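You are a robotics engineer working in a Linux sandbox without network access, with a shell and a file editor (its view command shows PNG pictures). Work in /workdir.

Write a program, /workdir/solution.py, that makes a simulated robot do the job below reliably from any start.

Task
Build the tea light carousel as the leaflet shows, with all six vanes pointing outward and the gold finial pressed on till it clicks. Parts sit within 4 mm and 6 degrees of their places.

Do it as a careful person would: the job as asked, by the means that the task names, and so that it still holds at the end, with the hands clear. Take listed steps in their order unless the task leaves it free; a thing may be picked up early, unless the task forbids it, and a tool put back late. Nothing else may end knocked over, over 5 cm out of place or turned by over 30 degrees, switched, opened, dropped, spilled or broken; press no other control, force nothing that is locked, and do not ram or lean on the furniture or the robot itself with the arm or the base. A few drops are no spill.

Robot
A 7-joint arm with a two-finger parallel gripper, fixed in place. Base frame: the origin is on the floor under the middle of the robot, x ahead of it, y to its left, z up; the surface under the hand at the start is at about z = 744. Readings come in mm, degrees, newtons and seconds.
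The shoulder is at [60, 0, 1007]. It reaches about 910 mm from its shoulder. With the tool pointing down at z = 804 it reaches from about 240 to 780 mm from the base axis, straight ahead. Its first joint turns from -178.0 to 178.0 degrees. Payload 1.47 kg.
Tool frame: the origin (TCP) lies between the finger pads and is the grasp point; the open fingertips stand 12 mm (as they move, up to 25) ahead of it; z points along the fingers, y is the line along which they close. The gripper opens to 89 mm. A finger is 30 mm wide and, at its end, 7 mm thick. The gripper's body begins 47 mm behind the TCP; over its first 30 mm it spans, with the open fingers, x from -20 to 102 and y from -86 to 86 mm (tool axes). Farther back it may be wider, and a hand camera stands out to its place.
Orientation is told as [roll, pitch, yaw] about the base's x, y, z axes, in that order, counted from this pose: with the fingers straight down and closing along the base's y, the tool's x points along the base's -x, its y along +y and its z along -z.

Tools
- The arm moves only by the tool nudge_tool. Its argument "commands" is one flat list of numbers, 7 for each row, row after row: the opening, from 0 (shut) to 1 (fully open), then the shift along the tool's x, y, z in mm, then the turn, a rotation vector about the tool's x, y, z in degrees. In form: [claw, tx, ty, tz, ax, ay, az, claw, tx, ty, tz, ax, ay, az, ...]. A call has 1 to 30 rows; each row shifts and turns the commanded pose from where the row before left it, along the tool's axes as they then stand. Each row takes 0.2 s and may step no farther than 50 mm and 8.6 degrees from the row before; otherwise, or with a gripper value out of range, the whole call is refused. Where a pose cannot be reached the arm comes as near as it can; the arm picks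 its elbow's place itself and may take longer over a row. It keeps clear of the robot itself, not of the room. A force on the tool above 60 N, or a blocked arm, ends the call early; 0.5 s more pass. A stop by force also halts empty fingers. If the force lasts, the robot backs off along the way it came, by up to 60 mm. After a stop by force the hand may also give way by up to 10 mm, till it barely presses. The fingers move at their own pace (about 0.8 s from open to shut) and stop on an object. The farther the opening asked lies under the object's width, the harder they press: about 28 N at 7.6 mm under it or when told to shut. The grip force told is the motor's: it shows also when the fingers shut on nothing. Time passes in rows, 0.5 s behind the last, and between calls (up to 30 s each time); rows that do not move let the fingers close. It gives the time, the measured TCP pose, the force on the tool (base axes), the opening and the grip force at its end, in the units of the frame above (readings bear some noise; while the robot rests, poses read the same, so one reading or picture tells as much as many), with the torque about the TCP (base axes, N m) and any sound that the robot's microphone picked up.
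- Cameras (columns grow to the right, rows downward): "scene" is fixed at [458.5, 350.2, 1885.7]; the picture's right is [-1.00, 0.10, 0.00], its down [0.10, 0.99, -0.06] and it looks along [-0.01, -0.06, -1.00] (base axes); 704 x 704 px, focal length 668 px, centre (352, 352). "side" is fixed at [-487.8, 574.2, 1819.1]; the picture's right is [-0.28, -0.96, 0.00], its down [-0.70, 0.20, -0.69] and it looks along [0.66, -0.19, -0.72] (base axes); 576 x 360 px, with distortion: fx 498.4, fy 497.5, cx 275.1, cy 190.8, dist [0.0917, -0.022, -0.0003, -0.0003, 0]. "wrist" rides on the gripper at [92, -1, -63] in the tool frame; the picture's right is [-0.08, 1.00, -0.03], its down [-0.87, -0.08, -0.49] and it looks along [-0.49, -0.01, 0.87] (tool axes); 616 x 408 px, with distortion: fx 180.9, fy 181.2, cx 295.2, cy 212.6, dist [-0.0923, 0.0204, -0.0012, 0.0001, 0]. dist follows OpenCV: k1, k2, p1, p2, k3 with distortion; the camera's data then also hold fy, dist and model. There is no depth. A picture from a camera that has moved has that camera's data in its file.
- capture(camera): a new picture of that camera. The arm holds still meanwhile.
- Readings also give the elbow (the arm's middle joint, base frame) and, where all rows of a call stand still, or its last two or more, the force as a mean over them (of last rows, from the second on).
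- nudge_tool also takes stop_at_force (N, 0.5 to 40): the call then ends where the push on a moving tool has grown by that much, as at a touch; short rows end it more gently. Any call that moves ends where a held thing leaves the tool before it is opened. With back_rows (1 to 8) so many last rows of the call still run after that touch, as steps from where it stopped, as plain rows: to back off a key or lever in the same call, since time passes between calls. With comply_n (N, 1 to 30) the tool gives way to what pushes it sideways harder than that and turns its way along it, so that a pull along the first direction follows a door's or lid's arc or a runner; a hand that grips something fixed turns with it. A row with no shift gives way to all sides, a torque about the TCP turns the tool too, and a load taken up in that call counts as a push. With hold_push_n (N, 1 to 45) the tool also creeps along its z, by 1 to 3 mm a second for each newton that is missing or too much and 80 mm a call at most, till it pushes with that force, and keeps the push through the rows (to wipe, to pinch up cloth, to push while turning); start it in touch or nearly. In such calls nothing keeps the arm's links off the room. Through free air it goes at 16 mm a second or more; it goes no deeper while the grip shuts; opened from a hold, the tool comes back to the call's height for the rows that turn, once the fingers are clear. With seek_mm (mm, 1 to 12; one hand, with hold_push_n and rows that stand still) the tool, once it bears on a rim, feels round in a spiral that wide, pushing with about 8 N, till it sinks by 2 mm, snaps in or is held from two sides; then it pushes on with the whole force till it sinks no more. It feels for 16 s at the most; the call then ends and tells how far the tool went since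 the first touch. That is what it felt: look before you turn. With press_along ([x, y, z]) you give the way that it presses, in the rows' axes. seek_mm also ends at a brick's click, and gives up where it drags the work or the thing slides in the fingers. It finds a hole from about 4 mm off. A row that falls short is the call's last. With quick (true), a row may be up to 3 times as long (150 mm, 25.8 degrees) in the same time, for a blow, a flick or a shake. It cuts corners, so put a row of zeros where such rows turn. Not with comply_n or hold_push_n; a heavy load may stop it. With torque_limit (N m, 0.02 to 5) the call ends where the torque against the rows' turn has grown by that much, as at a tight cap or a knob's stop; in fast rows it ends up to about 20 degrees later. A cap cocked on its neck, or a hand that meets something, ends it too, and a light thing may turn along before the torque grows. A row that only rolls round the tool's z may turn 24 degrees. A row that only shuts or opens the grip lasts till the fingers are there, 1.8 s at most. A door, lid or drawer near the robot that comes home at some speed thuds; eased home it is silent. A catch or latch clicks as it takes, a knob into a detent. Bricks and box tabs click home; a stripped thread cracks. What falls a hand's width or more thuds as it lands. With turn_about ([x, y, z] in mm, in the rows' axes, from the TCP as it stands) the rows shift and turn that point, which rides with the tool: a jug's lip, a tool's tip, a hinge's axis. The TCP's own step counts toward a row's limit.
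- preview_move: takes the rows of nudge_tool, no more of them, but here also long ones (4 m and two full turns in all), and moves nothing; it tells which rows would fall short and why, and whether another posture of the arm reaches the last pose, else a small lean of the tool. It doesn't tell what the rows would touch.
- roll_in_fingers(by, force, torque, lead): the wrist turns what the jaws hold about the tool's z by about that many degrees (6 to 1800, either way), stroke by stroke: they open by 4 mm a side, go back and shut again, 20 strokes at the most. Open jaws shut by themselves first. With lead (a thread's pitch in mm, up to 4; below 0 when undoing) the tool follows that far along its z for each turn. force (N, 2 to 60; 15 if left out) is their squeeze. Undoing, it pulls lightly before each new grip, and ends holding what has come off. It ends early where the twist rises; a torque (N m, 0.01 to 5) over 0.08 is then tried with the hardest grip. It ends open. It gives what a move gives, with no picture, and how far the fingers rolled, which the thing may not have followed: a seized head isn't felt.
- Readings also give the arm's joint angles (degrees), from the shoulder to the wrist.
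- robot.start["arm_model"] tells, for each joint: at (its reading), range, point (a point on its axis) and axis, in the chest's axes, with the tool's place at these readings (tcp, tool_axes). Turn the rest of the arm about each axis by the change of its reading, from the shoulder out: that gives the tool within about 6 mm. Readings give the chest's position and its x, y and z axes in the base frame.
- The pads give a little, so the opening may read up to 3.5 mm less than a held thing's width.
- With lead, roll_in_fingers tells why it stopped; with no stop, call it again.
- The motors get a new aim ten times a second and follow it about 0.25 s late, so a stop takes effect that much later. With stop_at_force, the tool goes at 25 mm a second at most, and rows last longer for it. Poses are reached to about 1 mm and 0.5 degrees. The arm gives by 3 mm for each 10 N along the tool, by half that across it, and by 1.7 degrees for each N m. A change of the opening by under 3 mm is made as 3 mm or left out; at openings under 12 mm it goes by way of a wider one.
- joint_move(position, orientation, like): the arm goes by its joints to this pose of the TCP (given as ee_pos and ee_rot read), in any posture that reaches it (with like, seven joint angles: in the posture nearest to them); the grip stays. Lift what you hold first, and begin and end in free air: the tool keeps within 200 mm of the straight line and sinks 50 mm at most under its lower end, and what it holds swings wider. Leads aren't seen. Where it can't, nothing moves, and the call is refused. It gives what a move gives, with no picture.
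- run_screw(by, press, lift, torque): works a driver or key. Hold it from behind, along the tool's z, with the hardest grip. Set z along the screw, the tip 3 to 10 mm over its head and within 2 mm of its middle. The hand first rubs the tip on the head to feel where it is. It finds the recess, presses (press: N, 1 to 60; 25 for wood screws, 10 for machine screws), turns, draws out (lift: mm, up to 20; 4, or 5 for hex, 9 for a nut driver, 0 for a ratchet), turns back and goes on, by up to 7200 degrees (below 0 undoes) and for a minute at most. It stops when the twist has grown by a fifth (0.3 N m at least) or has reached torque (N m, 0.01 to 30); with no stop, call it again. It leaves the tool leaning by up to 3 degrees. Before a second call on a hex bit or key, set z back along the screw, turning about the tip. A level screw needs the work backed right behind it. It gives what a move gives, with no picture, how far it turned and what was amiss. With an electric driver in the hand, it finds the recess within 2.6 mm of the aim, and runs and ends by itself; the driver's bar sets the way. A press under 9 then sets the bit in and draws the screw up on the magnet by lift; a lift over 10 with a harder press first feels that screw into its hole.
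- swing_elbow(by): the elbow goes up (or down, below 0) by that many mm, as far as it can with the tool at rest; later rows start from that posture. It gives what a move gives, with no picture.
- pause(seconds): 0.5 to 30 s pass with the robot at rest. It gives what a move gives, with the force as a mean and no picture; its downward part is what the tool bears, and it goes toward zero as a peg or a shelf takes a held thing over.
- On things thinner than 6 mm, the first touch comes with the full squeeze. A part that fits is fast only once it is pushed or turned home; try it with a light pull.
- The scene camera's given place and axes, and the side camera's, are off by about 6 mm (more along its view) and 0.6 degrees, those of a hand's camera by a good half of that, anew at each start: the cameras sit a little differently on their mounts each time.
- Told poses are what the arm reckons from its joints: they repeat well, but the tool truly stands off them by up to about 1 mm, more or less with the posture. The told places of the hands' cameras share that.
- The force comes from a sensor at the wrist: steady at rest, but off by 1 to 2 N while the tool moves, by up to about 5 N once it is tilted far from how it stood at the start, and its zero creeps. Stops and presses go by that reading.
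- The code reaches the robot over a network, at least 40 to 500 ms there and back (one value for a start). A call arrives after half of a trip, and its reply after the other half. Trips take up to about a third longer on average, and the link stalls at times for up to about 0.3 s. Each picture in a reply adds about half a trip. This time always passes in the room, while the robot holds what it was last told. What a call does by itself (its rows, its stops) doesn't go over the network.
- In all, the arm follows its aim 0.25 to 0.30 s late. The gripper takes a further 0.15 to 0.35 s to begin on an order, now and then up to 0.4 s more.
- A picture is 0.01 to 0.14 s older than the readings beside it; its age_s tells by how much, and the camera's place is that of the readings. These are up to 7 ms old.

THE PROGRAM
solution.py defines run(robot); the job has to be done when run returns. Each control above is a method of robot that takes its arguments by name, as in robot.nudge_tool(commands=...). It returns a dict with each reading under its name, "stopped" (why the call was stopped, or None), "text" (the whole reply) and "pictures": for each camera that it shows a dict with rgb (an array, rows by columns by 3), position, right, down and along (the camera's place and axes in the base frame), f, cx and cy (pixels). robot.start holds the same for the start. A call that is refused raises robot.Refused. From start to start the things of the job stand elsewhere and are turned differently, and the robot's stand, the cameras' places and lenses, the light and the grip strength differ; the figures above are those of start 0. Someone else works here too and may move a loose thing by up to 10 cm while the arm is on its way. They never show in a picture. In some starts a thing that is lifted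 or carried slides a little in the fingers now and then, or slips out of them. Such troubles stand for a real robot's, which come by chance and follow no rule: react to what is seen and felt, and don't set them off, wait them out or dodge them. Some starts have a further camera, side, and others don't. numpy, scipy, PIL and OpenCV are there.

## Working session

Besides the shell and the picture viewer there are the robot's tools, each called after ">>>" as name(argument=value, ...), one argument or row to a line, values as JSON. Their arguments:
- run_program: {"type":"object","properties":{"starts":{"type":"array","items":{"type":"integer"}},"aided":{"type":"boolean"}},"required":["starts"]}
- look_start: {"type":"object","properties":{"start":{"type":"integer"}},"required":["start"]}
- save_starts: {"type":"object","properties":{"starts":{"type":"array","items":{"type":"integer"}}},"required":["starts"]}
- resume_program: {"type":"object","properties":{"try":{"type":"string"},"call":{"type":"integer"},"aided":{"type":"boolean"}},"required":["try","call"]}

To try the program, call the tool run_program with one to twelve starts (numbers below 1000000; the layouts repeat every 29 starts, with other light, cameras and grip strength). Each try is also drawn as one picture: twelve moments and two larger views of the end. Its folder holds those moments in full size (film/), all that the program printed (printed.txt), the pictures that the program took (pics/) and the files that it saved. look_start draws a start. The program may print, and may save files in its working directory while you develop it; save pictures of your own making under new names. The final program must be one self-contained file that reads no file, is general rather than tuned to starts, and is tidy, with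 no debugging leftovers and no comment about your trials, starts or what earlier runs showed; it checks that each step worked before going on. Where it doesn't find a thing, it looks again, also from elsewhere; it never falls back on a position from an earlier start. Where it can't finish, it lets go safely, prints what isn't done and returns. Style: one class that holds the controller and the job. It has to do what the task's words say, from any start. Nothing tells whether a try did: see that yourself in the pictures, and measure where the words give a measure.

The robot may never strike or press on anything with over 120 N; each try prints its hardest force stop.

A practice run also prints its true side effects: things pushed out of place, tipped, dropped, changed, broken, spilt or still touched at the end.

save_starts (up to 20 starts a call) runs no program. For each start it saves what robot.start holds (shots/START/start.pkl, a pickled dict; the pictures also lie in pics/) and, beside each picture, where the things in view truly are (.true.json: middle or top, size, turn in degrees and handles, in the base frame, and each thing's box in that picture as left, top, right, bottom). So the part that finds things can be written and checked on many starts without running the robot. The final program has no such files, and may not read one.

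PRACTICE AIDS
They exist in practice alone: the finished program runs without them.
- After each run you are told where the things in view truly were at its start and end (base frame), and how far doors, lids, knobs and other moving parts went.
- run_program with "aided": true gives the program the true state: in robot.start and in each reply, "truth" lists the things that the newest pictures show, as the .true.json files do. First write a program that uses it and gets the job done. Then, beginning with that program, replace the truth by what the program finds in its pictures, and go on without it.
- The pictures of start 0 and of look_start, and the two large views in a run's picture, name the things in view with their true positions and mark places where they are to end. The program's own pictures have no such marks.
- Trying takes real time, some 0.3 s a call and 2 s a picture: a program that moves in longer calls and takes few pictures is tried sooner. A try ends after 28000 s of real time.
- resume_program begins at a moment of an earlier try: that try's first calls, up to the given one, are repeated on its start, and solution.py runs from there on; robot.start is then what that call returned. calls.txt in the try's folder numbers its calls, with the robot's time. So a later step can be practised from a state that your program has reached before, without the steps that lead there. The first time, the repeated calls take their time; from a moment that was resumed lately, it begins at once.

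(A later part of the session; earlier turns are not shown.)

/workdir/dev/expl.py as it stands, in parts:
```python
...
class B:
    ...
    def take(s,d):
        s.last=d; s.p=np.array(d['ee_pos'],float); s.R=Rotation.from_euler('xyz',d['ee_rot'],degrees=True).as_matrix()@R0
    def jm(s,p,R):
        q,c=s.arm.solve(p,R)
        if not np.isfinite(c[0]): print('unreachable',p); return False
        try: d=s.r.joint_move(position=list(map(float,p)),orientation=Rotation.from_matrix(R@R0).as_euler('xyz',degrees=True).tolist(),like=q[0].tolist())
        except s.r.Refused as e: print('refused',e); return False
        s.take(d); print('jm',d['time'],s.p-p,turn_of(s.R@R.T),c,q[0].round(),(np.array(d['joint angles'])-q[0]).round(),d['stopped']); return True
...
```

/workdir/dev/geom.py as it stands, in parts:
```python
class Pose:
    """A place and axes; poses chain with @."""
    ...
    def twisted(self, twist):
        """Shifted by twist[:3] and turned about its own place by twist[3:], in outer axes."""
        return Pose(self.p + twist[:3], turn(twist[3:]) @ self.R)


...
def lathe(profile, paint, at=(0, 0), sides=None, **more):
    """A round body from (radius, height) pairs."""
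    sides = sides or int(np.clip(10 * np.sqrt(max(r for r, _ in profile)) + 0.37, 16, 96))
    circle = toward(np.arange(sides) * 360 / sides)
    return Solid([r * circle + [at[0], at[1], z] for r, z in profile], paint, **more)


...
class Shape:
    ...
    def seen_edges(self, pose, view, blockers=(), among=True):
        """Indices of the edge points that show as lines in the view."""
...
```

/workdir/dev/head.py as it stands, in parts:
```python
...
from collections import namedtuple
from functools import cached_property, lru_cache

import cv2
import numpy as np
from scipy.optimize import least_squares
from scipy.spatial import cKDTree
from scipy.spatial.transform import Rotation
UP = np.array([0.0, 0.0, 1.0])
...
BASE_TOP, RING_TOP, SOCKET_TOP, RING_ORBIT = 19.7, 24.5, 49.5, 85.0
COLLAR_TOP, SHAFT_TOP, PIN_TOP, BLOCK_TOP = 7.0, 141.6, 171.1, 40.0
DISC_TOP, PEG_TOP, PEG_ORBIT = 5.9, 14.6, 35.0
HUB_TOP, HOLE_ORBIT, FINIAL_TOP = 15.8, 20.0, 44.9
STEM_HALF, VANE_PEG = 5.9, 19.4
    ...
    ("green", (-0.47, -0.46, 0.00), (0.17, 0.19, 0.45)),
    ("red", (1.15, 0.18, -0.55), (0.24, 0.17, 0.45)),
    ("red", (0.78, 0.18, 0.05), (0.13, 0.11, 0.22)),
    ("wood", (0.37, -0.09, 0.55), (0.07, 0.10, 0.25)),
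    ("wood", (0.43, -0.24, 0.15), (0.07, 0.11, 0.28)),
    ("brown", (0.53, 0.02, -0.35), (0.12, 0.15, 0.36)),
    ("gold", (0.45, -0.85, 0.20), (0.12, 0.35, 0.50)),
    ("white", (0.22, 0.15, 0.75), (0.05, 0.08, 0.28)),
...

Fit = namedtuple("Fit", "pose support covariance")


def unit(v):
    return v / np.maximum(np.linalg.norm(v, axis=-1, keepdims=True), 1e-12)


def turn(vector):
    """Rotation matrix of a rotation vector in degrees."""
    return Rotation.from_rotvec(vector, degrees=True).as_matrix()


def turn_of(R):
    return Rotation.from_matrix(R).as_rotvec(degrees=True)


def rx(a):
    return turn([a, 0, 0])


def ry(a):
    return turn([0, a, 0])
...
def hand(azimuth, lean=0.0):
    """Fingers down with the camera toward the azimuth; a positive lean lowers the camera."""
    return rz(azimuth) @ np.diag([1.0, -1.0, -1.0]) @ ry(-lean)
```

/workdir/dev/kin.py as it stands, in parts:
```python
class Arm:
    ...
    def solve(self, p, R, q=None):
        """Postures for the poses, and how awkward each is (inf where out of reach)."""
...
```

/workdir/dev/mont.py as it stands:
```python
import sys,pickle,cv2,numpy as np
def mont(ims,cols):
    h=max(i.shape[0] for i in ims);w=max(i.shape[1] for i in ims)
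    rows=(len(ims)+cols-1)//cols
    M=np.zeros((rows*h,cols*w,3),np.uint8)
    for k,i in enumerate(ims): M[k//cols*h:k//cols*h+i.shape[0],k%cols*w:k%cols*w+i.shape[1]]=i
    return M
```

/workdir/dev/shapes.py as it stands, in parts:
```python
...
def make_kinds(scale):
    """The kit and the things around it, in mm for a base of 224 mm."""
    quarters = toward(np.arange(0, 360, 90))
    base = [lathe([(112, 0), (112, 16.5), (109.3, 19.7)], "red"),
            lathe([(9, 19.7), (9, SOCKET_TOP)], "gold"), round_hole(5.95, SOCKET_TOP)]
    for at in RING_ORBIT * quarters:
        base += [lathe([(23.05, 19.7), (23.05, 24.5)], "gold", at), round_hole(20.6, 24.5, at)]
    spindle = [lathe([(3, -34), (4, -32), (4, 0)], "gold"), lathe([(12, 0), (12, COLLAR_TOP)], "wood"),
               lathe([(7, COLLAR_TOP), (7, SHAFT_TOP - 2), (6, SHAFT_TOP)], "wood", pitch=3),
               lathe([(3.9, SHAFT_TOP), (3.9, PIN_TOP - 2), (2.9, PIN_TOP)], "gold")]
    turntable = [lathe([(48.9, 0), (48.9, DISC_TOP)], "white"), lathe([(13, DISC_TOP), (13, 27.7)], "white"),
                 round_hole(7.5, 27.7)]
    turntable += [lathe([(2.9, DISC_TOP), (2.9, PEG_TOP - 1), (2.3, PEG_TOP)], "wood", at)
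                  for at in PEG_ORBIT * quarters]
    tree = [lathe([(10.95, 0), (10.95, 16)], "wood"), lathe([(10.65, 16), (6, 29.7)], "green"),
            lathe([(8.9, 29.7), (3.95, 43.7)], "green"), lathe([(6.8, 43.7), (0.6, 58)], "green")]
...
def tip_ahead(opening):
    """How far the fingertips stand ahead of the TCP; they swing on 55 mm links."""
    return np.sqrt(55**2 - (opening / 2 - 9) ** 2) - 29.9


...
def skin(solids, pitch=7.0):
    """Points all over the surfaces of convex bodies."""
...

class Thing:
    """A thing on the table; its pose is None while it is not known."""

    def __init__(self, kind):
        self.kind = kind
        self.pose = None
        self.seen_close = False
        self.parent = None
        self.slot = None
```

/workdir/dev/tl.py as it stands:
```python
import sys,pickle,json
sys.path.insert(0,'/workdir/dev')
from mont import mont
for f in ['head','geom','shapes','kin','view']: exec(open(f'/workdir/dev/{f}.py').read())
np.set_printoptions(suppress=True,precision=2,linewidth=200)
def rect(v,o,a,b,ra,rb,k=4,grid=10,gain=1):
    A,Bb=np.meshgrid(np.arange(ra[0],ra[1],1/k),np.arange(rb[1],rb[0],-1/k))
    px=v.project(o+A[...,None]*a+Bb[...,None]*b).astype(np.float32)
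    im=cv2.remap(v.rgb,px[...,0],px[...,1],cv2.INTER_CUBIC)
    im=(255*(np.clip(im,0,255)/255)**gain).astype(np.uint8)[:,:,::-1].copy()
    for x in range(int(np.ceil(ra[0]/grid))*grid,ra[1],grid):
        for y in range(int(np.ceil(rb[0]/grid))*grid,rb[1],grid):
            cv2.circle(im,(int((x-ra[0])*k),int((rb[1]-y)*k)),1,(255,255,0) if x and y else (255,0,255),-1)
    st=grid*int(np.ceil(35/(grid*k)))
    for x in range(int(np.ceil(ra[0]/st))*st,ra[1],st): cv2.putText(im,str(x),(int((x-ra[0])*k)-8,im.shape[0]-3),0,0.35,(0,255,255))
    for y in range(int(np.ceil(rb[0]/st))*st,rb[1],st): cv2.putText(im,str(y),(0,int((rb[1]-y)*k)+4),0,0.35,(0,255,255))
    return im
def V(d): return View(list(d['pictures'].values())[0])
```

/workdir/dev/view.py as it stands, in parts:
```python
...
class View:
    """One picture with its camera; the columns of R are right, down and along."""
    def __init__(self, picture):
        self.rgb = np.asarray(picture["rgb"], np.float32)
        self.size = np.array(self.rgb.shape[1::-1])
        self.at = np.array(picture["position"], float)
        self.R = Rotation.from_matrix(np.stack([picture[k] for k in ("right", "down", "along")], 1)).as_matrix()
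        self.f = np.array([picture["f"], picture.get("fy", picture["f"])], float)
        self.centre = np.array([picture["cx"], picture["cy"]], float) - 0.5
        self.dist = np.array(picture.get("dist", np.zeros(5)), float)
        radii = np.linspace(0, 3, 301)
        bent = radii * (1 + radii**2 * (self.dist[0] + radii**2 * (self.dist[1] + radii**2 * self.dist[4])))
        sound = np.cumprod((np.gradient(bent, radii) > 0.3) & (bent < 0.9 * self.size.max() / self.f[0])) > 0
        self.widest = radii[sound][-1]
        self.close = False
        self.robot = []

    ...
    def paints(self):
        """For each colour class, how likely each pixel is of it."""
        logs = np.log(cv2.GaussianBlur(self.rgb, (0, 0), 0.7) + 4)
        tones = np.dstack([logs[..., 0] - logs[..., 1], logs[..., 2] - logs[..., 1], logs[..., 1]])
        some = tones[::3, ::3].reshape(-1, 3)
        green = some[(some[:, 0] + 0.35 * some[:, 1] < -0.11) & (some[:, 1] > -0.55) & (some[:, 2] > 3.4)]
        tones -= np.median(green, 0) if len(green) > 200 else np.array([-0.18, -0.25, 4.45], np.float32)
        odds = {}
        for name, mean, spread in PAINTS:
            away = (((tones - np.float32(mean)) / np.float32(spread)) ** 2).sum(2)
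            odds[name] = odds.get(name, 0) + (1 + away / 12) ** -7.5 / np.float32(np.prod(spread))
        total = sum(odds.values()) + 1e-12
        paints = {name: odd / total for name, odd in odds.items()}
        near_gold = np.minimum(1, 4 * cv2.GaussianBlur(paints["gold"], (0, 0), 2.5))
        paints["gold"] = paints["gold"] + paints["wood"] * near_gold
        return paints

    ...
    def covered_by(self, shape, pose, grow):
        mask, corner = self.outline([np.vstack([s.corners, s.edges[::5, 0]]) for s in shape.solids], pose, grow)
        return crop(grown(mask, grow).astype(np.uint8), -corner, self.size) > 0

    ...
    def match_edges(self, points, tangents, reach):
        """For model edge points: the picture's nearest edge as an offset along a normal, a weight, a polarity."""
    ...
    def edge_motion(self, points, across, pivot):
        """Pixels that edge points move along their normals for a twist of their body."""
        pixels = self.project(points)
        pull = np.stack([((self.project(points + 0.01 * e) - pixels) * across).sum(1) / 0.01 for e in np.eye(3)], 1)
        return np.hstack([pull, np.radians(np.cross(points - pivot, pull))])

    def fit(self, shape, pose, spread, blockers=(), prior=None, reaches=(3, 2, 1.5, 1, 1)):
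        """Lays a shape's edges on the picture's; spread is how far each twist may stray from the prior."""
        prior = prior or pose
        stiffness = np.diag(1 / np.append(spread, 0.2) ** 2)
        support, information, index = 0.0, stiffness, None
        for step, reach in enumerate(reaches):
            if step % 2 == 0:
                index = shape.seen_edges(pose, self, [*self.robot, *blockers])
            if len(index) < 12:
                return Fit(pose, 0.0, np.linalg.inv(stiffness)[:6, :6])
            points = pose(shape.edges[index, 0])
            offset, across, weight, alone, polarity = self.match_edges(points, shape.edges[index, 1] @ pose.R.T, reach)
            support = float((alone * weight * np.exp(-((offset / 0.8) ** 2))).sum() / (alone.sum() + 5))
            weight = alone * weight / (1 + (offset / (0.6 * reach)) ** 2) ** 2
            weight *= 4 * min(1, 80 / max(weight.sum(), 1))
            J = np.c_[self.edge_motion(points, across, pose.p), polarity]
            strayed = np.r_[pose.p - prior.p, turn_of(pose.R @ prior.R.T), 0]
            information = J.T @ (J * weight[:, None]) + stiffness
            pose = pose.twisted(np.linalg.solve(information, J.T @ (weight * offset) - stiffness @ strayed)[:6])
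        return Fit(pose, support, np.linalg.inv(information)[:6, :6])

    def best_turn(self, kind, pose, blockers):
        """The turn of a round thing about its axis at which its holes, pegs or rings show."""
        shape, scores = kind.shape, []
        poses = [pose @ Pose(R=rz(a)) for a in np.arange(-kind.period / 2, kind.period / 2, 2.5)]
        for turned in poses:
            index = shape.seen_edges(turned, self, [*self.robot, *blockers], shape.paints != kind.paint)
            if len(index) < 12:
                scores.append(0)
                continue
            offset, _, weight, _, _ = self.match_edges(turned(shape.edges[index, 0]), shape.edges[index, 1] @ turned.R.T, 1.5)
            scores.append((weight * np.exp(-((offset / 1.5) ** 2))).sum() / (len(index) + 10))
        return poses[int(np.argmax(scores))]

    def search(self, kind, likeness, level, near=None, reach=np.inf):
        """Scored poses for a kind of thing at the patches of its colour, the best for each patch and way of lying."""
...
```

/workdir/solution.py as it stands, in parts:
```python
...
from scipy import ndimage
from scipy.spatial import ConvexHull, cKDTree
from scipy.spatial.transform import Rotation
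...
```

View /workdir/v/a.png

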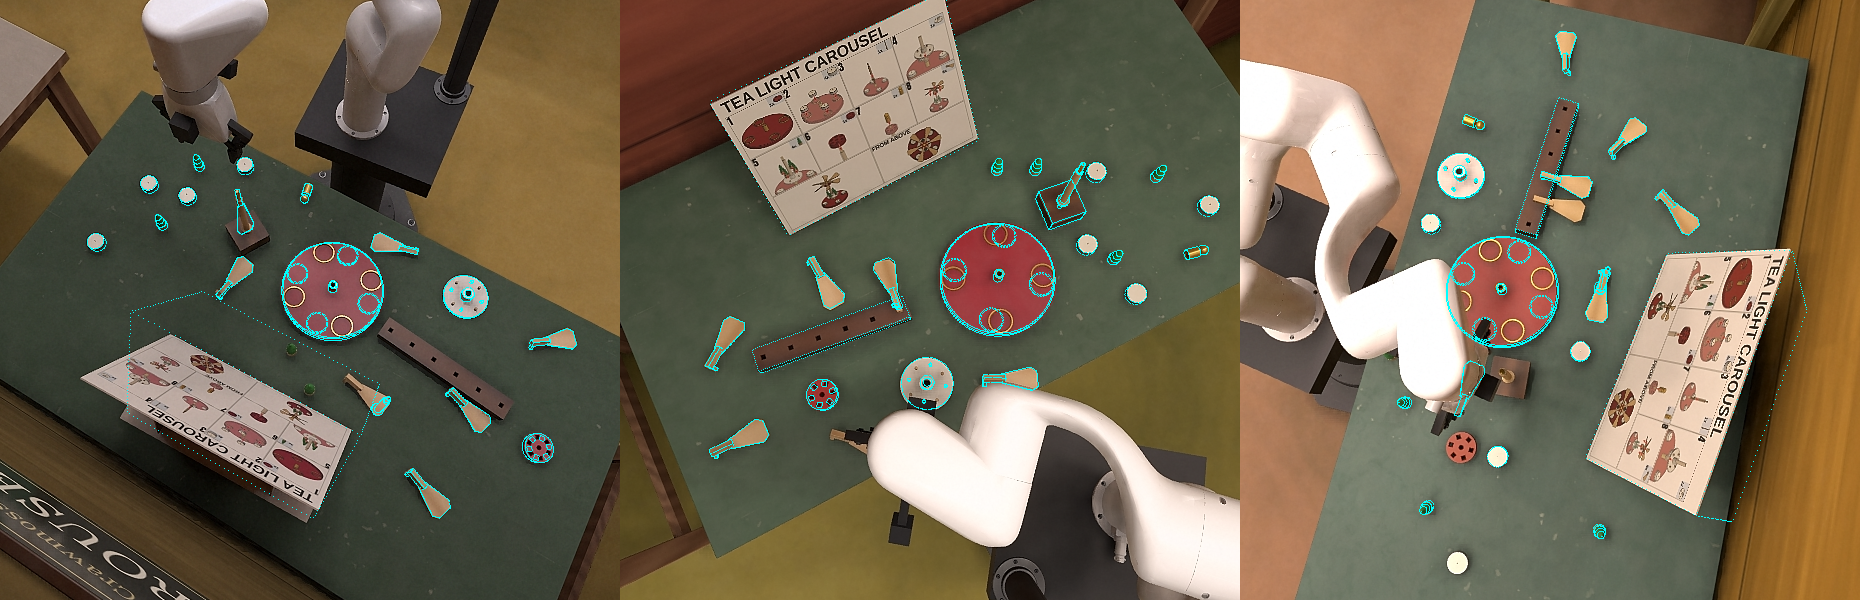

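```bash
cd /workdir; cat solution.py | tail -60; cat dev/col.py; cat shots/1/pics/000_scene.true.json | head -c 2500; ls shots/1/pics runs/004_start4 runs/004_start4/pics | head -80
```

```text
                W = J * free[:, None]
                step = np.linalg.solve(W @ J.transpose(0, 2, 1) + 1e-3 * np.eye(6), miss[..., None])
                step = (W.transpose(0, 2, 1) @ step)[..., 0]
                free = ease * ~((q <= low) & (step < 0) | (q >= high) & (step > 0))
            q = q + np.degrees(step) / np.maximum(1, np.abs(step).max(1, keepdims=True) / 0.3)
        q = np.clip(q, low, high)
        nimble = np.linalg.svd(J, compute_uv=False)[:, -1]
        awkward = (0.1 / nimble) ** 2 + (q[:, 2] / 50) ** 2 + (q[:, 4] / 100) ** 2 + (q[:, 6] / 160) ** 6
        return q, np.where(np.abs(miss).max(1) < 2e-3, awkward, np.inf)
import pickle
R0=np.diag([-1.,1,-1])
np.set_printoptions(suppress=True,precision=2,linewidth=200)
class B:
    def __init__(s,robot):
        s.r=robot; s.arm=Arm(robot.start); s.take(robot.start); s.claw=1; s.shots=[]
    def take(s,d):
        s.last=d; s.p=np.array(d['ee_pos'],float); s.R=Rotation.from_euler('xyz',d['ee_rot'],degrees=True).as_matrix()@R0
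    def jm(s,p,R):
        q,c=s.arm.solve(p,R)
        if not np.isfinite(c[0]): print('unreachable',p); return False
        try: d=s.r.joint_move(position=list(map(float,p)),orientation=Rotation.from_matrix(R@R0).as_euler('xyz',degrees=True).tolist(),like=q[0].tolist())
        except s.r.Refused as e: print('refused',e); return False
        s.take(d); print('jm',d['time'],s.p-p,turn_of(s.R@R.T),c,q[0].round(),(np.array(d['joint angles'])-q[0]).round(),d['stopped']); return True
    def grip(s,c):
        s.take(s.r.nudge_tool(commands=[c,0,0,0,0,0,0]))
    def shot(s,name,cam='wrist'):
        d=s.r.capture(camera=cam); d['pose']=(s.p,s.R); d['w']=s.last['gripper_width']
        if cam=='wrist':
            s.take(s.r.pause(seconds=0.5)); print('   drift',s.p-d['pose'][0], s.R.T@(d['pictures'][cam]['position']-s.p)); d['pose']=(s.p,s.R)
        s.shots.append((name,d)); pickle.dump(s.shots,open('shots.pkl','wb'))
        return d
def run(robot):
    b=B(robot)
    def orbit(nm,c0,views,up=900):
        for az,lean,off,z in views:
            c=np.array([*c0,z])-off*toward(az); R=hand(az,lean)
            if not np.isfinite(b.arm.solve(c,R)[1][0]): print('skip',nm,az); continue
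            if b.p[2]<up: b.jm([*b.p[:2],up],b.R)
            if b.jm([*c[:2],up],R) and b.jm(c,R): b.shot(nm)
    b.jm([300,250,1400],hand(30,-90))
    b.jm([330,270,1600],hand(30,-100))
    for c in [1,0.4,0]:
        b.grip(c); b.shot('g','scene'); b.shot('g','side')
    b.jm([330,270,1600],hand(30,-100)@rz(90))
    for c in [0,1]:
        b.grip(c); b.shot('g','scene'); b.shot('g','side')
    b.jm([300,250,1400],hand(30,-90))
    b.jm([300,400,1050],hand(60))
    orbit('vane',[238,503],[(160,20,30,775),(80,20,30,775),(0,20,30,775),(-70,15,30,780),(20,-25,20,780)])
    orbit('rack',[469,471],[(-60,20,30,810),(30,10,30,810),(120,20,30,810),(195,10,30,810)])
    orbit('tt',[270,366],[(140,20,30,790),(50,0,50,790),(-40,20,30,790)])
    orbit('hub',[434,263],[(-70,0,60,780),(30,0,60,790),(120,20,40,780)])
    orbit('fin',[437,170],[(120,10,30,780),(30,0,60,780),(-70,20,30,775)])
    orbit('tree',[494,-21],[(-90,30,40,800),(0,0,60,820),(60,25,40,810)])
    orbit('tea',[708,19],[(-20,0,50,790),(-60,0,50,780),(-100,20,30,775)],up=1000)
    orbit('spin',[642,141],[(-100,0,40,990),(-100,60,-20,990),(-100,60,-130,900),(80,-50,110,830),(80,-50,110,790)],up=1050)
    orbit('base',[595,297],[(120,0,50,830),(60,0,50,830),(160,0,50,830)],up=1050)
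    for c in [0.6,0.3,0.1,0]:
        b.grip(c); b.shot('fing')
    print(b.last['text'])
exec(open('/workdir/dev/tl.py').read())
PAINTS = [
    ("table", (-0.20, -0.24, 0.00), (0.07, 0.10, 0.25)),
    ("table", (-0.14, -0.27, -0.45), (0.08, 0.12, 0.35)),
    ("green", (-0.68, -0.74, 0.00), (0.17, 0.19, 0.40)),
    ("red", (0.95, -0.08, -0.55), (0.24, 0.15, 0.45)),
    ("red", (0.60, -0.06, 0.05), (0.12, 0.09, 0.22)),
    ("wood", (0.19, -0.34, 0.55), (0.07, 0.09, 0.25)),
    ("wood", (0.25, -0.50, 0.15), (0.07, 0.10, 0.28)),
    ("brown", (0.35, -0.24, -0.35), (0.11, 0.14, 0.36)),
    ("gold", (0.27, -1.15, 0.20), (0.11, 0.35, 0.50)),
    ("white", (0.04, -0.10, 0.75), (0.05, 0.07, 0.28)),
    ("grey", (0.00, -0.08, -0.40), (0.08, 0.10, 0.70)),
]
COL=dict(table=(40,70,40),green=(0,255,0),red=(0,0,255),wood=(255,128,0),brown=(128,0,128),gold=(0,255,255),white=(255,255,255),grey=(90,90,90))
def feat(rgb):
    im=np.log(cv2.GaussianBlur(rgb,(0,0),0.7)+4)
    return np.dstack([im[...,0]-im[...,1],im[...,2]-im[...,1],im[...,1]])
def lab(v):
    F=feat(v.rgb);a,b,l=F.transpose(2,0,1)
    g=(a<-0.05)&(b<0.0)&(b>-0.5)&(l>3.5);L=np.median(l[g])
    w=(l>L+0.55)&(np.abs(a-0.04)<0.2)&(np.abs(b+0.1)<0.2)&(v.rgb.max(2)<250)
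    wb=np.median(F[w],0)[:2]-[0.04,-0.08];tb=np.median(F[g],0)[:2]
    print(wb,tb,tb-wb)
    F=F-[*wb,L]
    ll=np.stack([-0.5*(((F-m)/s)**2).sum(2)-np.log(s).sum() for n,m,s in PAINTS],2)
    return np.array([COL[p[0]] for p in PAINTS],np.uint8)[ll.argmax(2)]
ims=[]
for i in [0,1,9,10,12,14,16,19]:
    st=pickle.load(open(f'shots/{i}/start.pkl','rb'));ims.append(cv2.resize(lab(View(st['pictures']['scene'])),(470,470),interpolation=cv2.INTER_AREA))
S=pickle.load(open('runs/002_start0/shots.pkl','rb'))
cv2.imwrite('v/a.png',np.vstack([mont(ims,4),mont([cv2.resize(lab(V(S[i][1])),(470,311),interpolation=cv2.INTER_AREA) for i in (5,9,13,19)],4)]))
{"time_s": 0.0, "things": [{"name": "carousel base", "centre": [492.0, 111.0, 767.0], "size": [220.0, 220.0, 49.0], "yaw": -98.0, "tilt": 0, "foot_top_z": [742.0, 791.0], "box": [321, 302, 425, 402]}, {"name": "tea light", "centre": [298.0, -192.0, 750.0], "size": [37.0, 37.0, 16.0], "yaw": -135.0, "tilt": 0, "foot_top_z": [742.0, 758.0], "box": [277, 218, 294, 235]}, {"name": "tea light", "centre": [429.0, -369.0, 750.0], "size": [37.0, 37.0, 16.0], "yaw": -98.0, "tilt": 0, "foot_top_z": [742.0, 758.0], "box": [180, 236, 199, 254]}, {"name": "tea light", "centre": [421.0, -276.0, 750.0], "size": [37.0, 37.0, 16.0], "yaw": -154.0, "tilt": 0, "foot_top_z": [742.0, 758.0], "box": [219, 248, 237, 266]}, {"name": "tea light", "centre": [601.0, -405.0, 750.0], "size": [37.0, 37.0, 16.0], "yaw": -43.0, "tilt": 0, "foot_top_z": [742.0, 758.0], "box": [127, 293, 146, 312]}, {"name": "carousel spindle", "centre": [449.0, -111.0, 849.0], "size": [24.0, 24.0, 201.0], "yaw": -30.0, "tilt": 0, "foot_top_z": [748.0, 949.0], "box": [275, 250, 292, 294]}, {"name": "turntable", "centre": [387.0, 374.0, 756.0], "size": [96.0, 96.0, 27.0], "yaw": 145.0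, "tilt": 0, "foot_top_z": [742.0, 770.0], "box": [482, 335, 528, 379]}, {"name": "fir tree", "centre": [703.0, 152.0, 771.0], "size": [22.0, 22.0, 57.0], "yaw": -23.0, "tilt": 0, "foot_top_z": [742.0, 799.0], "box": [344, 444, 355, 456]}, {"name": "fir tree", "centre": [645.0, 85.0, 771.0], "size": [22.0, 22.0, 57.0], "yaw": -85.0, "tilt": 0, "foot_top_z": [742.0, 799.0], "box": [326, 403, 337, 416]}, {"name": "fir tree", "centre": [342.0, -288.0, 771.0], "size": [22.0, 22.0, 57.0], "yaw": -164.0, "tilt": 0, "foot_top_z": [742.0, 799.0], "box": [233, 215, 245, 233]}, {"name": "fir tree", "centre": [505.0, -294.0, 771.0], "size": [22.0, 22.0, 57.0], "yaw": -105.0, "tilt": 0, "foot_top_z": [742.0, 799.0], "box": [195, 275, 208, 291]}, {"name": "vane hub", "centre": [625.0, 605.0, 750.0], "size": [56.0, 57.0, 16.0], "yaw": 86.0, "tilt": 0, "foot_top_z": [742.0, 758.0], "box": [562, 493, 593, 523]}, {"name": "wooden vane", "centre": [665.0, 256.0, 749.0], "size": [104.0, 41.0, 31.0], "yaw": 75.0, "tilt": 30, "foot_top_z": [717.0, 782.0], "box": [382, 433, 430, 475]}, {"name": "wooden vane", "centre": [406.0, 571.0, 749.0], "size": [104.0, 41.0, 31.0], "yaw": 123.0, "tilt": 30, "foot_top_z": [717.0, 782.0], "box": [568, 388, 617, 410]}, {"name": "wooden vane", "centre": [610.0, 454.0, 749.0], "size": [104.0, 41.0, 31.0], "yaw": 69.runs/004_start4:
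calls.txt
film
film.png
pics
printed.txt
shots.pkl
solution.py

runs/004_start4/pics:
000_scene.json
000_scene.png
000_side.json
000_side.png
000_wrist.json
000_wrist.png
005_scene.json
005_scene.png
006_side.json
006_side.png
008_scene.json
008_scene.png
009_side.json
009_side.png
011_scene.json
011_scene.png
012_side.json
012_side.png
015_scene.json
015_scene.png
016_side.json
016_side.png
018_scene.json
018_scene.png
019_side.json
019_side.png
025_wrist.json
025_wrist.png
031_wrist.json
031_wrist.png
037_wrist.json
037_wrist.png
043_wrist.json
043_wrist.png
049_wrist.json
049_wrist.png
055_wrist.json
055_wrist.png
061_wrist.json
061_wrist.png
067_wrist.json
067_wrist.png
073_wrist.json
073_wrist.png
079_wrist.json
079_wrist.png
085_wrist.json
085_wrist.png
091_wrist.json
091_wrist.png
097_wrist.json
097_wrist.png
103_wrist.json
103_wrist.png
109_wrist.json
109_wrist.png
115_wrist.json
115_wrist.png
121_wrist.json
121_wrist.png
126_wrist.json
126_wrist.png
132_wrist.json
132_wrist.png
138_wrist.json
138_wrist.png
144_wrist.json
144_wrist.png
149_wrist.json
149_wrist.png
```

```bash
cd /workdir; export OMP_NUM_THREADS=1; cat > dev/t2.py <<'E'
exec(open('/workdir/dev/tl.py').read())
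K=make_kinds(0.965)
S=pickle.load(open('runs/004_start4/shots.pkl','rb'));print([(n,d['w']) for n,d in S if n=='fing'])
for i in range(20):
    st=pickle.load(open(f'shots/{i}/start.pkl','rb'));v=View(st['pictures']['scene'])
    T=json.load(open(f'shots/{i}/pics/000_scene.true.json'))['things']
    logs=np.log(cv2.GaussianBlur(v.rgb,(0,0),0.7)+4);F=np.dstack([logs[...,0]-logs[...,1],logs[...,2]-logs[...,1],logs[...,1]])
    tb=cv2.morphologyEx((v.paints['table']>0.5).astype(np.uint8),cv2.MORPH_OPEN,np.ones((9,9)))
    on=np.zeros_like(tb);cv2.fillConvexPoly(on,cv2.convexHull(cv2.findNonZero(tb)),1)
    g=np.median(F[tb>0],0);out=[]
    for nm in ['carousel base','vane hub','turntable']:
        t=[t for t in T if t['name']==nm]
        if not t: out.append('-');continue
        l,tp,r,b=t[0]['box'];m=np.zeros_like(tb);cv2.circle(m,((l+r)//2,(tp+b)//2),int((r-l)*0.4),1,-1)
        out.append(str(np.median(F[m>0],0)-g))
    L=(v.paints['brown']+v.paints['red']+v.paints['grey'])*on
    r=v.search(K['rack'],L,740)
    if r:
        m=v.covered_by(K['rack'].shape,r[0][1],0);out.append('%.2f'%r[0][0]+str(np.median(F[m>0],0)-g))
    print(i,g,*out)
E
python3 dev/t2.py
```

```text
[('fing', 53.6), ('fing', 26.8), ('fing', 9.2), ('fing', 0.0)]
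0 [-0.22 -0.33  4.59] [ 0.81  0.18 -0.08] [ 0.91  0.23 -0.21] [0.22 0.19 0.81] 0.41[ 0.49  0.1  -0.1 ]
1 [-0.1  -0.18  4.22] [0.65 0.24 0.23] [0.75 0.26 0.15] [0.18 0.15 0.97] 0.43[0.44 0.15 0.28]
2 [-0.26 -0.36  4.54] [0.29 0.28 0.36] [ 0.68  0.14 -0.17] [0.29 0.25 0.8 ] 0.78[ 0.53  0.02 -0.34]
3 [-0.14 -0.18  4.32] [ 0.83  0.09 -0.  ] [ 1.1   0.21 -0.22] [0.19 0.14 0.89] 0.61[ 0.44 -0.01 -0.13]
4 [-0.25 -0.24  4.43] [ 1.16  0.16 -0.55] [ 1.13  0.13 -0.49] [0.24 0.14 0.7 ] 0.48[ 0.47  0.13 -0.01]
5 [-0.21 -0.21  4.43] [ 0.75  0.28 -0.09] [ 0.99  0.17 -0.35] [0.22 0.22 0.93] 0.46[ 0.41  0.12 -0.2 ]
6 [-0.21 -0.35  4.32] [ 1.2   0.43 -0.32] [ 1.03  0.27 -0.16] [0.26 0.21 0.72] 0.83[ 0.5   0.07 -0.31]Traceback (most recent call last):
  File "/workdir/dev/t2.py", line 14, in <module>
    l,tp,r,b=t[0]['box'];m=np.zeros_like(tb);cv2.circle(m,((l+r)//2,(tp+b)//2),int((r-l)*0.4),1,-1)
             ~~~~^^^^^^^
KeyError: 'box'
```

View /workdir/start0/pics/000_scene.png

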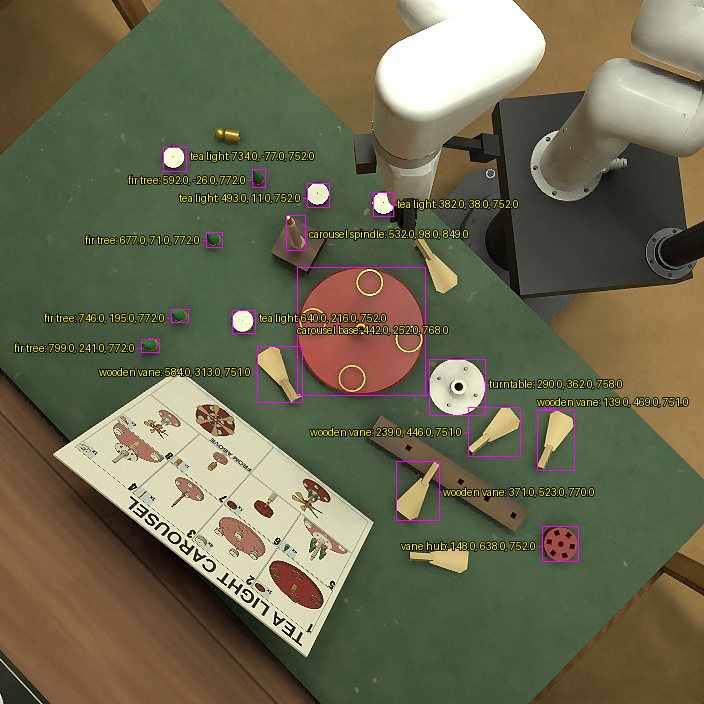

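```bash
cd /workdir; export OMP_NUM_THREADS=1; sed -i "s/if t\['name'\]==nm\]/if t['name']==nm and 'box' in t]/; s/range(20)/range(7,20)/" dev/t2.py; python3 dev/t2.py
```

```text
[('fing', 53.6), ('fing', 26.8), ('fing', 9.2), ('fing', 0.0)]
7 [-0.19 -0.14  4.35] [ 0.82  0.18 -0.17] [0.29 0.17 0.66] - 0.54[ 0.43 -0.04 -0.19]
8 [-0.09 -0.24  4.46] [ 1.03  0.28 -0.33] [ 1.1   0.13 -0.42] [0.2  0.13 0.6 ] 0.74[ 0.47  0.02 -0.29]
9 [-0.01 -0.3   4.4 ] [0.58 0.07 0.18] [ 0.7   0.05 -0.31] [0.18 0.11 0.77] 0.50[ 0.33  0.01 -0.11]
10 [-0.16 -0.17  4.4 ] [ 1.14 -0.04 -0.48] - [0.26 0.1  0.48] 0.53[ 0.51 -0.16 -0.32]
11 [-0.14 -0.29  4.27] [0.22 0.29 0.83] [ 0.88  0.25 -0.23] - 0.76[ 0.46  0.11 -0.29]
12 [-0.16 -0.25  4.43] [ 1.05  0.24 -0.37] [ 1.01  0.26 -0.27] [0.19 0.1  0.86] 0.40[0.4  0.09 0.24]
13 [-0.15 -0.4   4.42] [ 1.17  0.23 -0.73] [ 0.85  0.08 -0.19] [0.22 0.22 0.64] 0.79[ 0.37  0.09 -0.68]
14 [-0.04 -0.36  4.5 ] [ 1.07  0.36 -0.41] [ 0.94  0.14 -0.18] [0.2  0.18 0.74] 0.77[ 0.48  0.06 -0.2 ]
15 [-0.15 -0.25  4.3 ] [ 1.14  0.17 -0.49] [ 1.13  0.32 -0.49] [0.22 0.19 0.72] 0.81[ 0.48  0.01 -0.34]
16 [-0.07 -0.16  4.69] [ 0.77  0.03 -0.2 ] [ 0.7  -0.05 -0.02] [0.2  0.06 0.7 ] 0.52[ 0.39 -0.05 -0.23]
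17 [-0.22 -0.3   4.48] [0.28 0.32 0.79] [ 1.1   0.17 -0.44] [0.29 0.29 0.66] 0.56[ 0.56  0.11 -0.46]
18 [-0.26 -0.26  4.46] [ 1.05  0.32 -0.4 ] [ 1.03  0.29 -0.21] [0.28 0.21 0.62] 0.77[ 0.51  0.01 -0.3 ]
19 [-0.21 -0.18  4.54] [ 0.97  0.07 -0.33] [ 0.83  0.17 -0.02] [0.22 0.12 0.68] 0.62[ 0.46 -0.01 -0.23]
```

```bash
cd /workdir; export OMP_NUM_THREADS=1; python3 - <<'E'
import re
h=open('dev/head.py').read()
h=h.replace('''    ("red", (1.15, 0.18, -0.55), (0.24, 0.17, 0.45)),
    ("red", (0.78, 0.18, 0.05), (0.13, 0.11, 0.22)),
''','''    ("red", (1.10, 0.18, -0.50), (0.22, 0.16, 0.42)),
    ("red", (0.72, 0.13, 0.05), (0.11, 0.12, 0.24)),
''').replace('''    ("brown", (0.53, 0.02, -0.35), (0.12, 0.15, 0.36)),
''','''    ("brown", (0.50, 0.00, -0.45), (0.10, 0.13, 0.36)),
    ("brown", (0.41, 0.07, 0.00), (0.06, 0.08, 0.22)),
''')
h=h.replace("from scipy.spatial import cKDTree","from scipy.spatial import ConvexHull, cKDTree")
h=h.replace('''Fit = namedtuple("Fit", "pose support covariance")
''','''Fit = namedtuple("Fit", "pose support covariance")

# The tool's pose in the part's frame; short is how far above its seat the part has to be let go.
Grasp = namedtuple("Grasp", "pose width opening short cost firm")

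# The leaflet's steps in their order: where each part sits on its bearer, and how deep it goes in.
Seat = namedtuple("Seat", "bearer height orbit depth")
STEPS = {
    "tea light": Seat("base", BASE_TOP, RING_ORBIT, RING_TOP - BASE_TOP),
    "spindle": Seat("base", SOCKET_TOP, 0, SPINDLE_FOOT),
    "turntable": Seat("spindle", COLLAR_TOP, 0, PIN_TOP - COLLAR_TOP),
    "tree": Seat("turntable", DISC_TOP, PEG_ORBIT, PEG_TOP - DISC_TOP),
    "hub": Seat("spindle", SHAFT_TOP, 0, PIN_TOP - SHAFT_TOP),
    "finial": Seat("hub", HUB_TOP, 0, PIN_TOP - SHAFT_TOP - HUB_TOP),
    "vane": Seat("hub", HUB_TOP + STEM_HALF, HOLE_ORBIT, VANE_PEG - STEM_HALF),
}


class Trouble(Exception):
    """A step did not go as planned."""
''').replace("COLLAR_TOP, SHAFT_TOP, PIN_TOP, BLOCK_TOP = 7.0, 141.6, 171.1, 40.0","SPINDLE_FOOT, COLLAR_TOP, SHAFT_TOP, PIN_TOP, BLOCK_TOP = 34.0, 7.0, 141.6, 171.1, 40.0")
open('dev/head.py','w').write(h)

s=open('dev/shapes.py').read()
s=s.replace("lathe([(3, -34), (4, -32), (4, 0)]","lathe([(3, -SPINDLE_FOOT), (4, 2 - SPINDLE_FOOT), (4, 0)]")
s=s[:s.index("class Thing:")]+'''def round_grasps(name, scale, lying):
    """Grasps across a round part, with the tool leaning in the part's x-z plane."""
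    radius, low, along, play = {"tea light": (18.95, 6.8, 8, 12), "spindle": (7, 114, 100, 14),
                                "turntable": (13, 7.6, 16, 12), "tree": (10.95, 2.8, 7, 10),
                                "hub": (28.5, 3.5, 8, 10), "finial": (9.95, 6, 10, 10)}[name]
    width, grasps = 2 * radius * scale, []
    leans = (45, 53, 61, 75, 90, 105, 120) if lying else (34, 40) if name == "turntable" else (0, 10, 18, 26, 34)
    for lean in sorted({side * lean for lean in leans for side in (1, -1)}):
        R = hand(0, lean)
        reach, sink = 15 * np.abs(R[[0, 2], 0])
        if lying:
            tip = [np.sign(lean) * (reach + 2.2 - width / 2), 0, along * scale]
        else:
            tip = [np.sign(lean) * (-1 if name == "turntable" else -5), 0, low * scale + sink]
        grasps.append(Grasp(Pose(tip - tip_ahead(width) * R[:, 2], R), width, width + play,
                            max(0, 1.8 + sink - tip[2]), (lean / 45) ** 2 + 0.2 * (lean < 0), abs(lean) < 65))
    return grasps


def vane_grasps(shape):
    """Grasps on a vane's stem that miss its peg and its blade; the firm ones lie on the stem's flats."""
    stem, rest, grasps = skin(shape.solids[:1], 1.0), skin(shape.solids[1:], 2.0), []
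    for side, roll, lean, depth in product((0, 180), (0, 6, 12, 30, 45, 60), range(-40, 41, 10), (-1, 0.5, 2, 3.5)):
        R = rx(roll) @ hand(side, lean)
        width = np.ptp(stem @ R[:, 1])
        tip = Pose(rx(roll) @ [11, 0, -depth], R)
        held, others = tip.inv()(stem), tip.inv()(rest)
        held = held[(np.abs(held[:, 0]) < 15) & (held[:, 2] < 0), 1]
        area = min((held > width / 2 - 1.5).sum(), (held < 1.5 - width / 2).sum())
        in_the_way = (np.abs(others[:, 0]) < 16.5) & (others[:, 2] < 0.5) & (np.abs(others[:, 1]) > width / 2)
        if area > 45 and not in_the_way.any():
            cost = 300 / area + 0.06 * roll + (lean / 35) ** 2 + side / 600
            grasps.append(Grasp(tip @ Pose(-tip_ahead(width) * UP), width, width + 7, 0, cost, roll < 15 and area > 90))
    return grasps


class Thing:
    """A thing on the table. Once built in, it has a bearer and a slot on it."""

    def __init__(self, kind, pose):
        self.kind, self.name = kind, kind.name
        self.seen_close = False
        self.bearer = self.slot = None
        self.riders = []
        self.pose = pose
        self.move_to(pose)

    def move_to(self, pose):
        """Takes the riders along, and notes the room that the thing and all that is under it take up."""
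        for rider in self.riders:
            rider.move_to(pose @ self.pose.inv() @ rider.pose)
        self.pose, self.middle, self.columns = pose, pose(self.kind.shape.middle), []
        for solid in self.kind.shape.solids:
            corners = pose(solid.corners)
            corners = np.vstack([corners, corners - 400 * UP])
            faces = np.unique(ConvexHull(corners).equations.round(5), axis=0)
            self.columns.append((corners.min(0), corners.max(0), faces))

    def distance(self, points, margins, far):
        """The least distance of points, each less its margin, as long as it is under far."""
        near = np.hypot(*(points - self.middle)[:, :2].T) < self.kind.shape.radius + margins + far
        points, margins, least = points[near], margins[near], far
        for low, high, faces in self.columns if near.any() else ():
            outside = np.maximum(low - points, points - high).max(1)
            near = outside < margins + least
            if near.any():
                gaps = np.maximum((points[near] @ faces[:, :3].T + faces[:, 3]).max(1), outside[near])
                least = min(least, (gaps - margins[near]).min())
        return least
'''
open('dev/shapes.py','w').write(s)
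h=open('dev/head.py').read().replace("from functools import cached_property, lru_cache\n","from functools import cached_property, lru_cache\nfrom itertools import product\n")
open('dev/head.py','w').write(h)

v=open('dev/view.py').read()
a=v.index("    def fit(self");b=v.index("    def best_turn")
v=v[:a]+v[b:]+'''

def fit(views, shape, pose, spread, blockers=(), prior=None, reaches=(3, 2, 1.5, 1, 1)):
    """Lays a shape's edges on those in the pictures; spread is how far each twist may stray from the prior.

    The support is the share of its edges that the last picture bears out."""
    prior = prior or pose
    stiffness = np.diag(1 / np.append(spread, 0.2) ** 2)
    for step, reach in enumerate(reaches):
        if step % 2 == 0:
            seen = [shape.seen_edges(pose, view, [*view.robot, *blockers]) for view in views]
        information = stiffness.copy()
        pull = -stiffness @ np.r_[pose.p - prior.p, turn_of(pose.R @ prior.R.T), 0]
        for view, index in zip(views, seen):
            support = 0.0
            if len(index) < 12:
                continue
            points = pose(shape.edges[index, 0])
            offset, across, weight, alone, polarity = view.match_edges(points, shape.edges[index, 1] @ pose.R.T, reach)
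            support = float((alone * weight * np.exp(-((offset / 0.8) ** 2))).sum() / (alone.sum() + 5))
            weight = alone * weight / (1 + (offset / (0.6 * reach)) ** 2) ** 2
            weight *= 4 * min(1, 80 / max(weight.sum(), 1))
            J = np.c_[view.edge_motion(points, across, pose.p), polarity]
            information += J.T @ (J * weight[:, None])
            pull += J.T @ (weight * offset)
        pose = pose.twisted(np.linalg.solve(information, pull)[:6])
    return Fit(pose, support, np.linalg.inv(information)[:6, :6])
'''
v=v.replace('''        total = sum(odds.values()) + 1e-12
''','''        odds["white"] += 1e3 * (self.rgb.min(2) > 232)
        total = sum(odds.values()) + 1e-12
''')
v=v.replace("        self.close = False\n","")
open('dev/view.py','w').write(v)
E
cat > /tmp/e.py <<'E'
def run(robot):
    b=B(robot)
    def go(rows,**k):
        p,R=b.p,b.R
        d=robot.nudge_tool(commands=[float(x) for r in rows for x in [1,*r]],**k); b.take(d)
        print(np.sum(rows,0),k,'->',(b.p-p)@R,turn_of(R.T@b.R),'tot',(b.p-P0)@RR,turn_of(RR.T@b.R),d['time'],d['ft_force'],d['stopped'])
    b.jm([500,200,1100],hand(20,0)); P0,RR=np.array([500,200,1100.]),hand(20,0)
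    Z=[0]*6
    for r in [Z,Z,[0.5,0,0,0,0,0],[0.5,0,0,0,0,0],[0.3,0.3,0,0,0,0],[-0.3,-0.3,0,0,0,0],[-1,0,0,0,0,0],[0,0,0,0.3,0,0],[0,0,0,-0.3,0,0]]: go([r])
    go([[45,0,0,0,0,0]]*3); go([Z]); go([Z]); go([[-45,0,0,0,0,0]]*3); go([Z]);go([Z])
    go([[0,0,0,0,8,0]]*4); go([Z]); go([[0,0,0,0,-8,0]]*4); go([Z])
    go([[0,0,0,0,0,8]]*10); go([Z]); go([[0,0,0,0,0,-8]]*10); go([Z])
    go([[0,0,1.5,0,0,0]]*10,stop_at_force=3); go([[0,0,5,0,0,0]]*10,stop_at_force=3); go([[0,0,-32.5,0,0,0]]*2,stop_at_force=2); go([Z])
    print(b.last['text'])
E
(cat dev/head.py; echo; cat dev/kin.py; echo; cat dev/expl.py /tmp/e.py) > solution.py
```

```text
(no output)
```

>>> run_program(
  starts=[0],
)

```text
start 0: the program ran to its end; ended at 41 s after 28 calls; force stops 0; side effects: none; picture: runs/005_start0/film.png
truly, at the start (base frame, mm): carousel base middle [442.0, 252.0, 768.0], turned -61.0 degrees; tea light middle [382.0, 38.0, 752.0], turned -78.0 degrees; tea light middle [493.0, 11.0, 752.0], turned -113.0 degrees; tea light middle [734.0, -77.0, 752.0], turned -41.0 degrees; tea light middle [640.0, 216.0, 752.0], turned -46.0 degrees; carousel spindle middle [532.0, 98.0, 849.0], turned -13.0 degrees; turntable middle [290.0, 362.0, 758.0], turned -31.0 degrees; fir tree middle [746.0, 195.0, 772.0], turned -70.0 degrees; fir tree middle [799.0, 241.0, 772.0], turned 22.0 degrees; fir tree middle [677.0, 71.0, 772.0], turned -96.0 degrees; fir tree middle [592.0, -26.0, 772.0], turned -133.0 degrees; vane hub middle [148.0, 638.0, 752.0], turned 43.0 degrees; wooden vane middle [239.0, 446.0, 751.0], turned -147.0 degrees; wooden vane middle [139.0, 469.0, 751.0], turned -124.0 degrees; wooden vane middle [584.0, 313.0, 751.0], turned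 -63.0 degrees; wooden vane middle [371.0, 523.0, 770.0], turned 52.0 degrees
truly, at the end (base frame, mm): carousel base middle [442.0, 252.0, 768.0], turned -61.0 degrees; tea light middle [382.0, 38.0, 752.0], turned -78.0 degrees; tea light middle [493.0, 11.0, 752.0], turned -113.0 degrees; tea light middle [734.0, -77.0, 752.0], turned -41.0 degrees; tea light middle [640.0, 216.0, 752.0], turned -46.0 degrees; carousel spindle middle [532.0, 98.0, 849.0], turned -13.0 degrees; turntable middle [290.0, 362.0, 758.0], turned -31.0 degrees; fir tree middle [746.0, 195.0, 772.0], turned -70.0 degrees; fir tree middle [799.0, 241.0, 772.0], turned 22.0 degrees; fir tree middle [677.0, 71.0, 772.0], turned -96.0 degrees; fir tree middle [592.0, -26.0, 772.0], turned -133.0 degrees; vane hub middle [148.0, 638.0, 752.0], turned 43.0 degrees; wooden vane middle [239.0, 446.0, 751.0], turned -147.0 degrees; wooden vane middle [139.0, 469.0, 751.0], turned -124.0 degrees; wooden vane middle [584.0, 313.0, 751.0], turned -63.0 degrees; wooden vane middle [371.0, 523.0, 770.0], turned 52.0 degrees
0.] tot [135.12  -0.2    0.3 ] [-0.1  0.1  0. ] 15.5 [0.1, -0.1, 0.3] None
[-135    0    0    0    0    0] {} -> [-135.9     0.02   -0.64] [-0.1  0.2  0. ] tot [-0.79 -0.18 -0.1 ] [-0.2  0.3  0. ] 17.0 [0.1, 0.3, 0.6] None
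[0 0 0 0 0 0] {} -> [0.5  0.08 0.4 ] [ 0.  -0.2 -0. ] tot [-0.28 -0.1   0.3 ] [-0.2  0.1  0. ] 18.0 [0.0, 0.2, 0.4] None
[0 0 0 0 0 0] {} -> [0. 0. 0.] [0. 0. 0.] tot [-0.28 -0.1   0.3 ] [-0.2  0.1  0. ] 18.9 [0.1, 0.3, 0.4] None
[ 0  0  0  0 32  0] {} -> [ 0.33  0.55 -0.5 ] [ 0.19 32.    0.06] tot [ 0.05  0.44 -0.2 ] [ 0.  32.1 -0. ] 20.4 [-0.5, -0.7, -0.7] None
[0 0 0 0 0 0] {} -> [ 0.11 -0.   -0.17] [ 0.   0.1 -0. ] tot [ 0.05  0.44 -0.4 ] [ 0.  32.2 -0. ] 21.4 [-0.3, -0.6, -0.3] None
[  0   0   0   0 -32   0] {} -> [-0.07 -0.61 -0.28] [ -0.07 -32.1   -0.13] tot [-0.15 -0.16 -0.6 ] [-0.1  0.1 -0.1] 22.9 [0.1, 0.3, 0.4] None
[0 0 0 0 0 0] {} -> [0.4  0.36 0.8 ] [ 0.  -0.1 -0. ] tot [0.25 0.2  0.2 ] [-0.1  0.  -0.1] 23.9 [0.4, 0.4, 0.4] None
[ 0  0  0  0  0 80] {} -> [-0.09 -0.04  0.5 ] [-0.07 -0.06 80.  ] tot [0.15 0.16 0.7 ] [-0.15  0.01 79.9 ] 26.6 [0.1, 0.1, 0.0] None
[0 0 0 0 0 0] {} -> [-0.05  0.09 -0.8 ] [ 0.   0.  -0.1] tot [ 0.06  0.13 -0.1 ] [-0.15  0.01 79.8 ] 27.5 [0.4, 0.0, 0.1] None
[  0   0   0   0   0 -80] {} -> [ 0.1  -0.17 -0.2 ] [  0.29   0.15 -79.8 ] tot [ 0.25  0.2  -0.3 ] [ 0.   0.2 -0. ] 30.3 [0.1, 0.1, 0.1] None
[0 0 0 0 0 0] {} -> [-0.   0.   0.1] [-0.   0.   0.2] tot [ 0.25  0.2  -0.2 ] [-0.   0.2  0.2] 31.2 [0.1, 0.1, 0.2] None
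[ 0.  0. 15.  0.  0.  0.] {'stop_at_force': 3} -> [-0.49 -0.26 15.3 ] [0. 0. 0.] tot [-0.19 -0.07 15.1 ] [-0.   0.2  0.2] 33.9 [0.1, 0.3, 0.5] None
[ 0  0 50  0  0  0] {'stop_at_force': 3} -> [ 0.42  0.11 50.4 ] [0. 0. 0.] tot [ 0.41  0.04 65.5 ] [-0.   0.2  0.2] 36.7 [0.0, 0.1, 0.5] None
[  0.   0. -65.   0.   0.   0.] {'stop_at_force': 2} -> [ -0.47   0.17 -65.5 ] [0. 0. 0.] tot [-0.29  0.21  0.  ] [-0.   0.2  0.2] 40.1 [-0.1, 0.4, 0.3] None
[0 0 0 0 0 0] {} -> [-0.   0.   0.1] [0. 0. 0.] tot [-0.29  0.21  0.1 ] [-0.   0.2  0.2] 41.0 [-0.1, 0.4, 0.3] None
time: 41.0
ee_pos: [499.8, 199.7, 1099.9]
ee_rot: [0.0, 0.2, -160.2]
ft_force: [-0.1, 0.4, 0.3]
mean force: [-0.12, 0.5, 0.26]
ft_torque: [-0.07, -0.03, 0.01]
gripper_width: 88.8
grip_force: 0.1
joint angles: [28.2, 1.1, -3.9, 93.9, 0.1, 84.8, 4.5]
elbow: [112.9, 24.1, 1298.9]
joints allow a turn about the tool's z of: [170.0, -180.0]
chest position: [-0.0, 0.1, 1007.0]
chest axes: [[1.0, 0.0, 0.0], [0.0, 1.0, 0.0], [0.0, 0.0, 1.0]]
```

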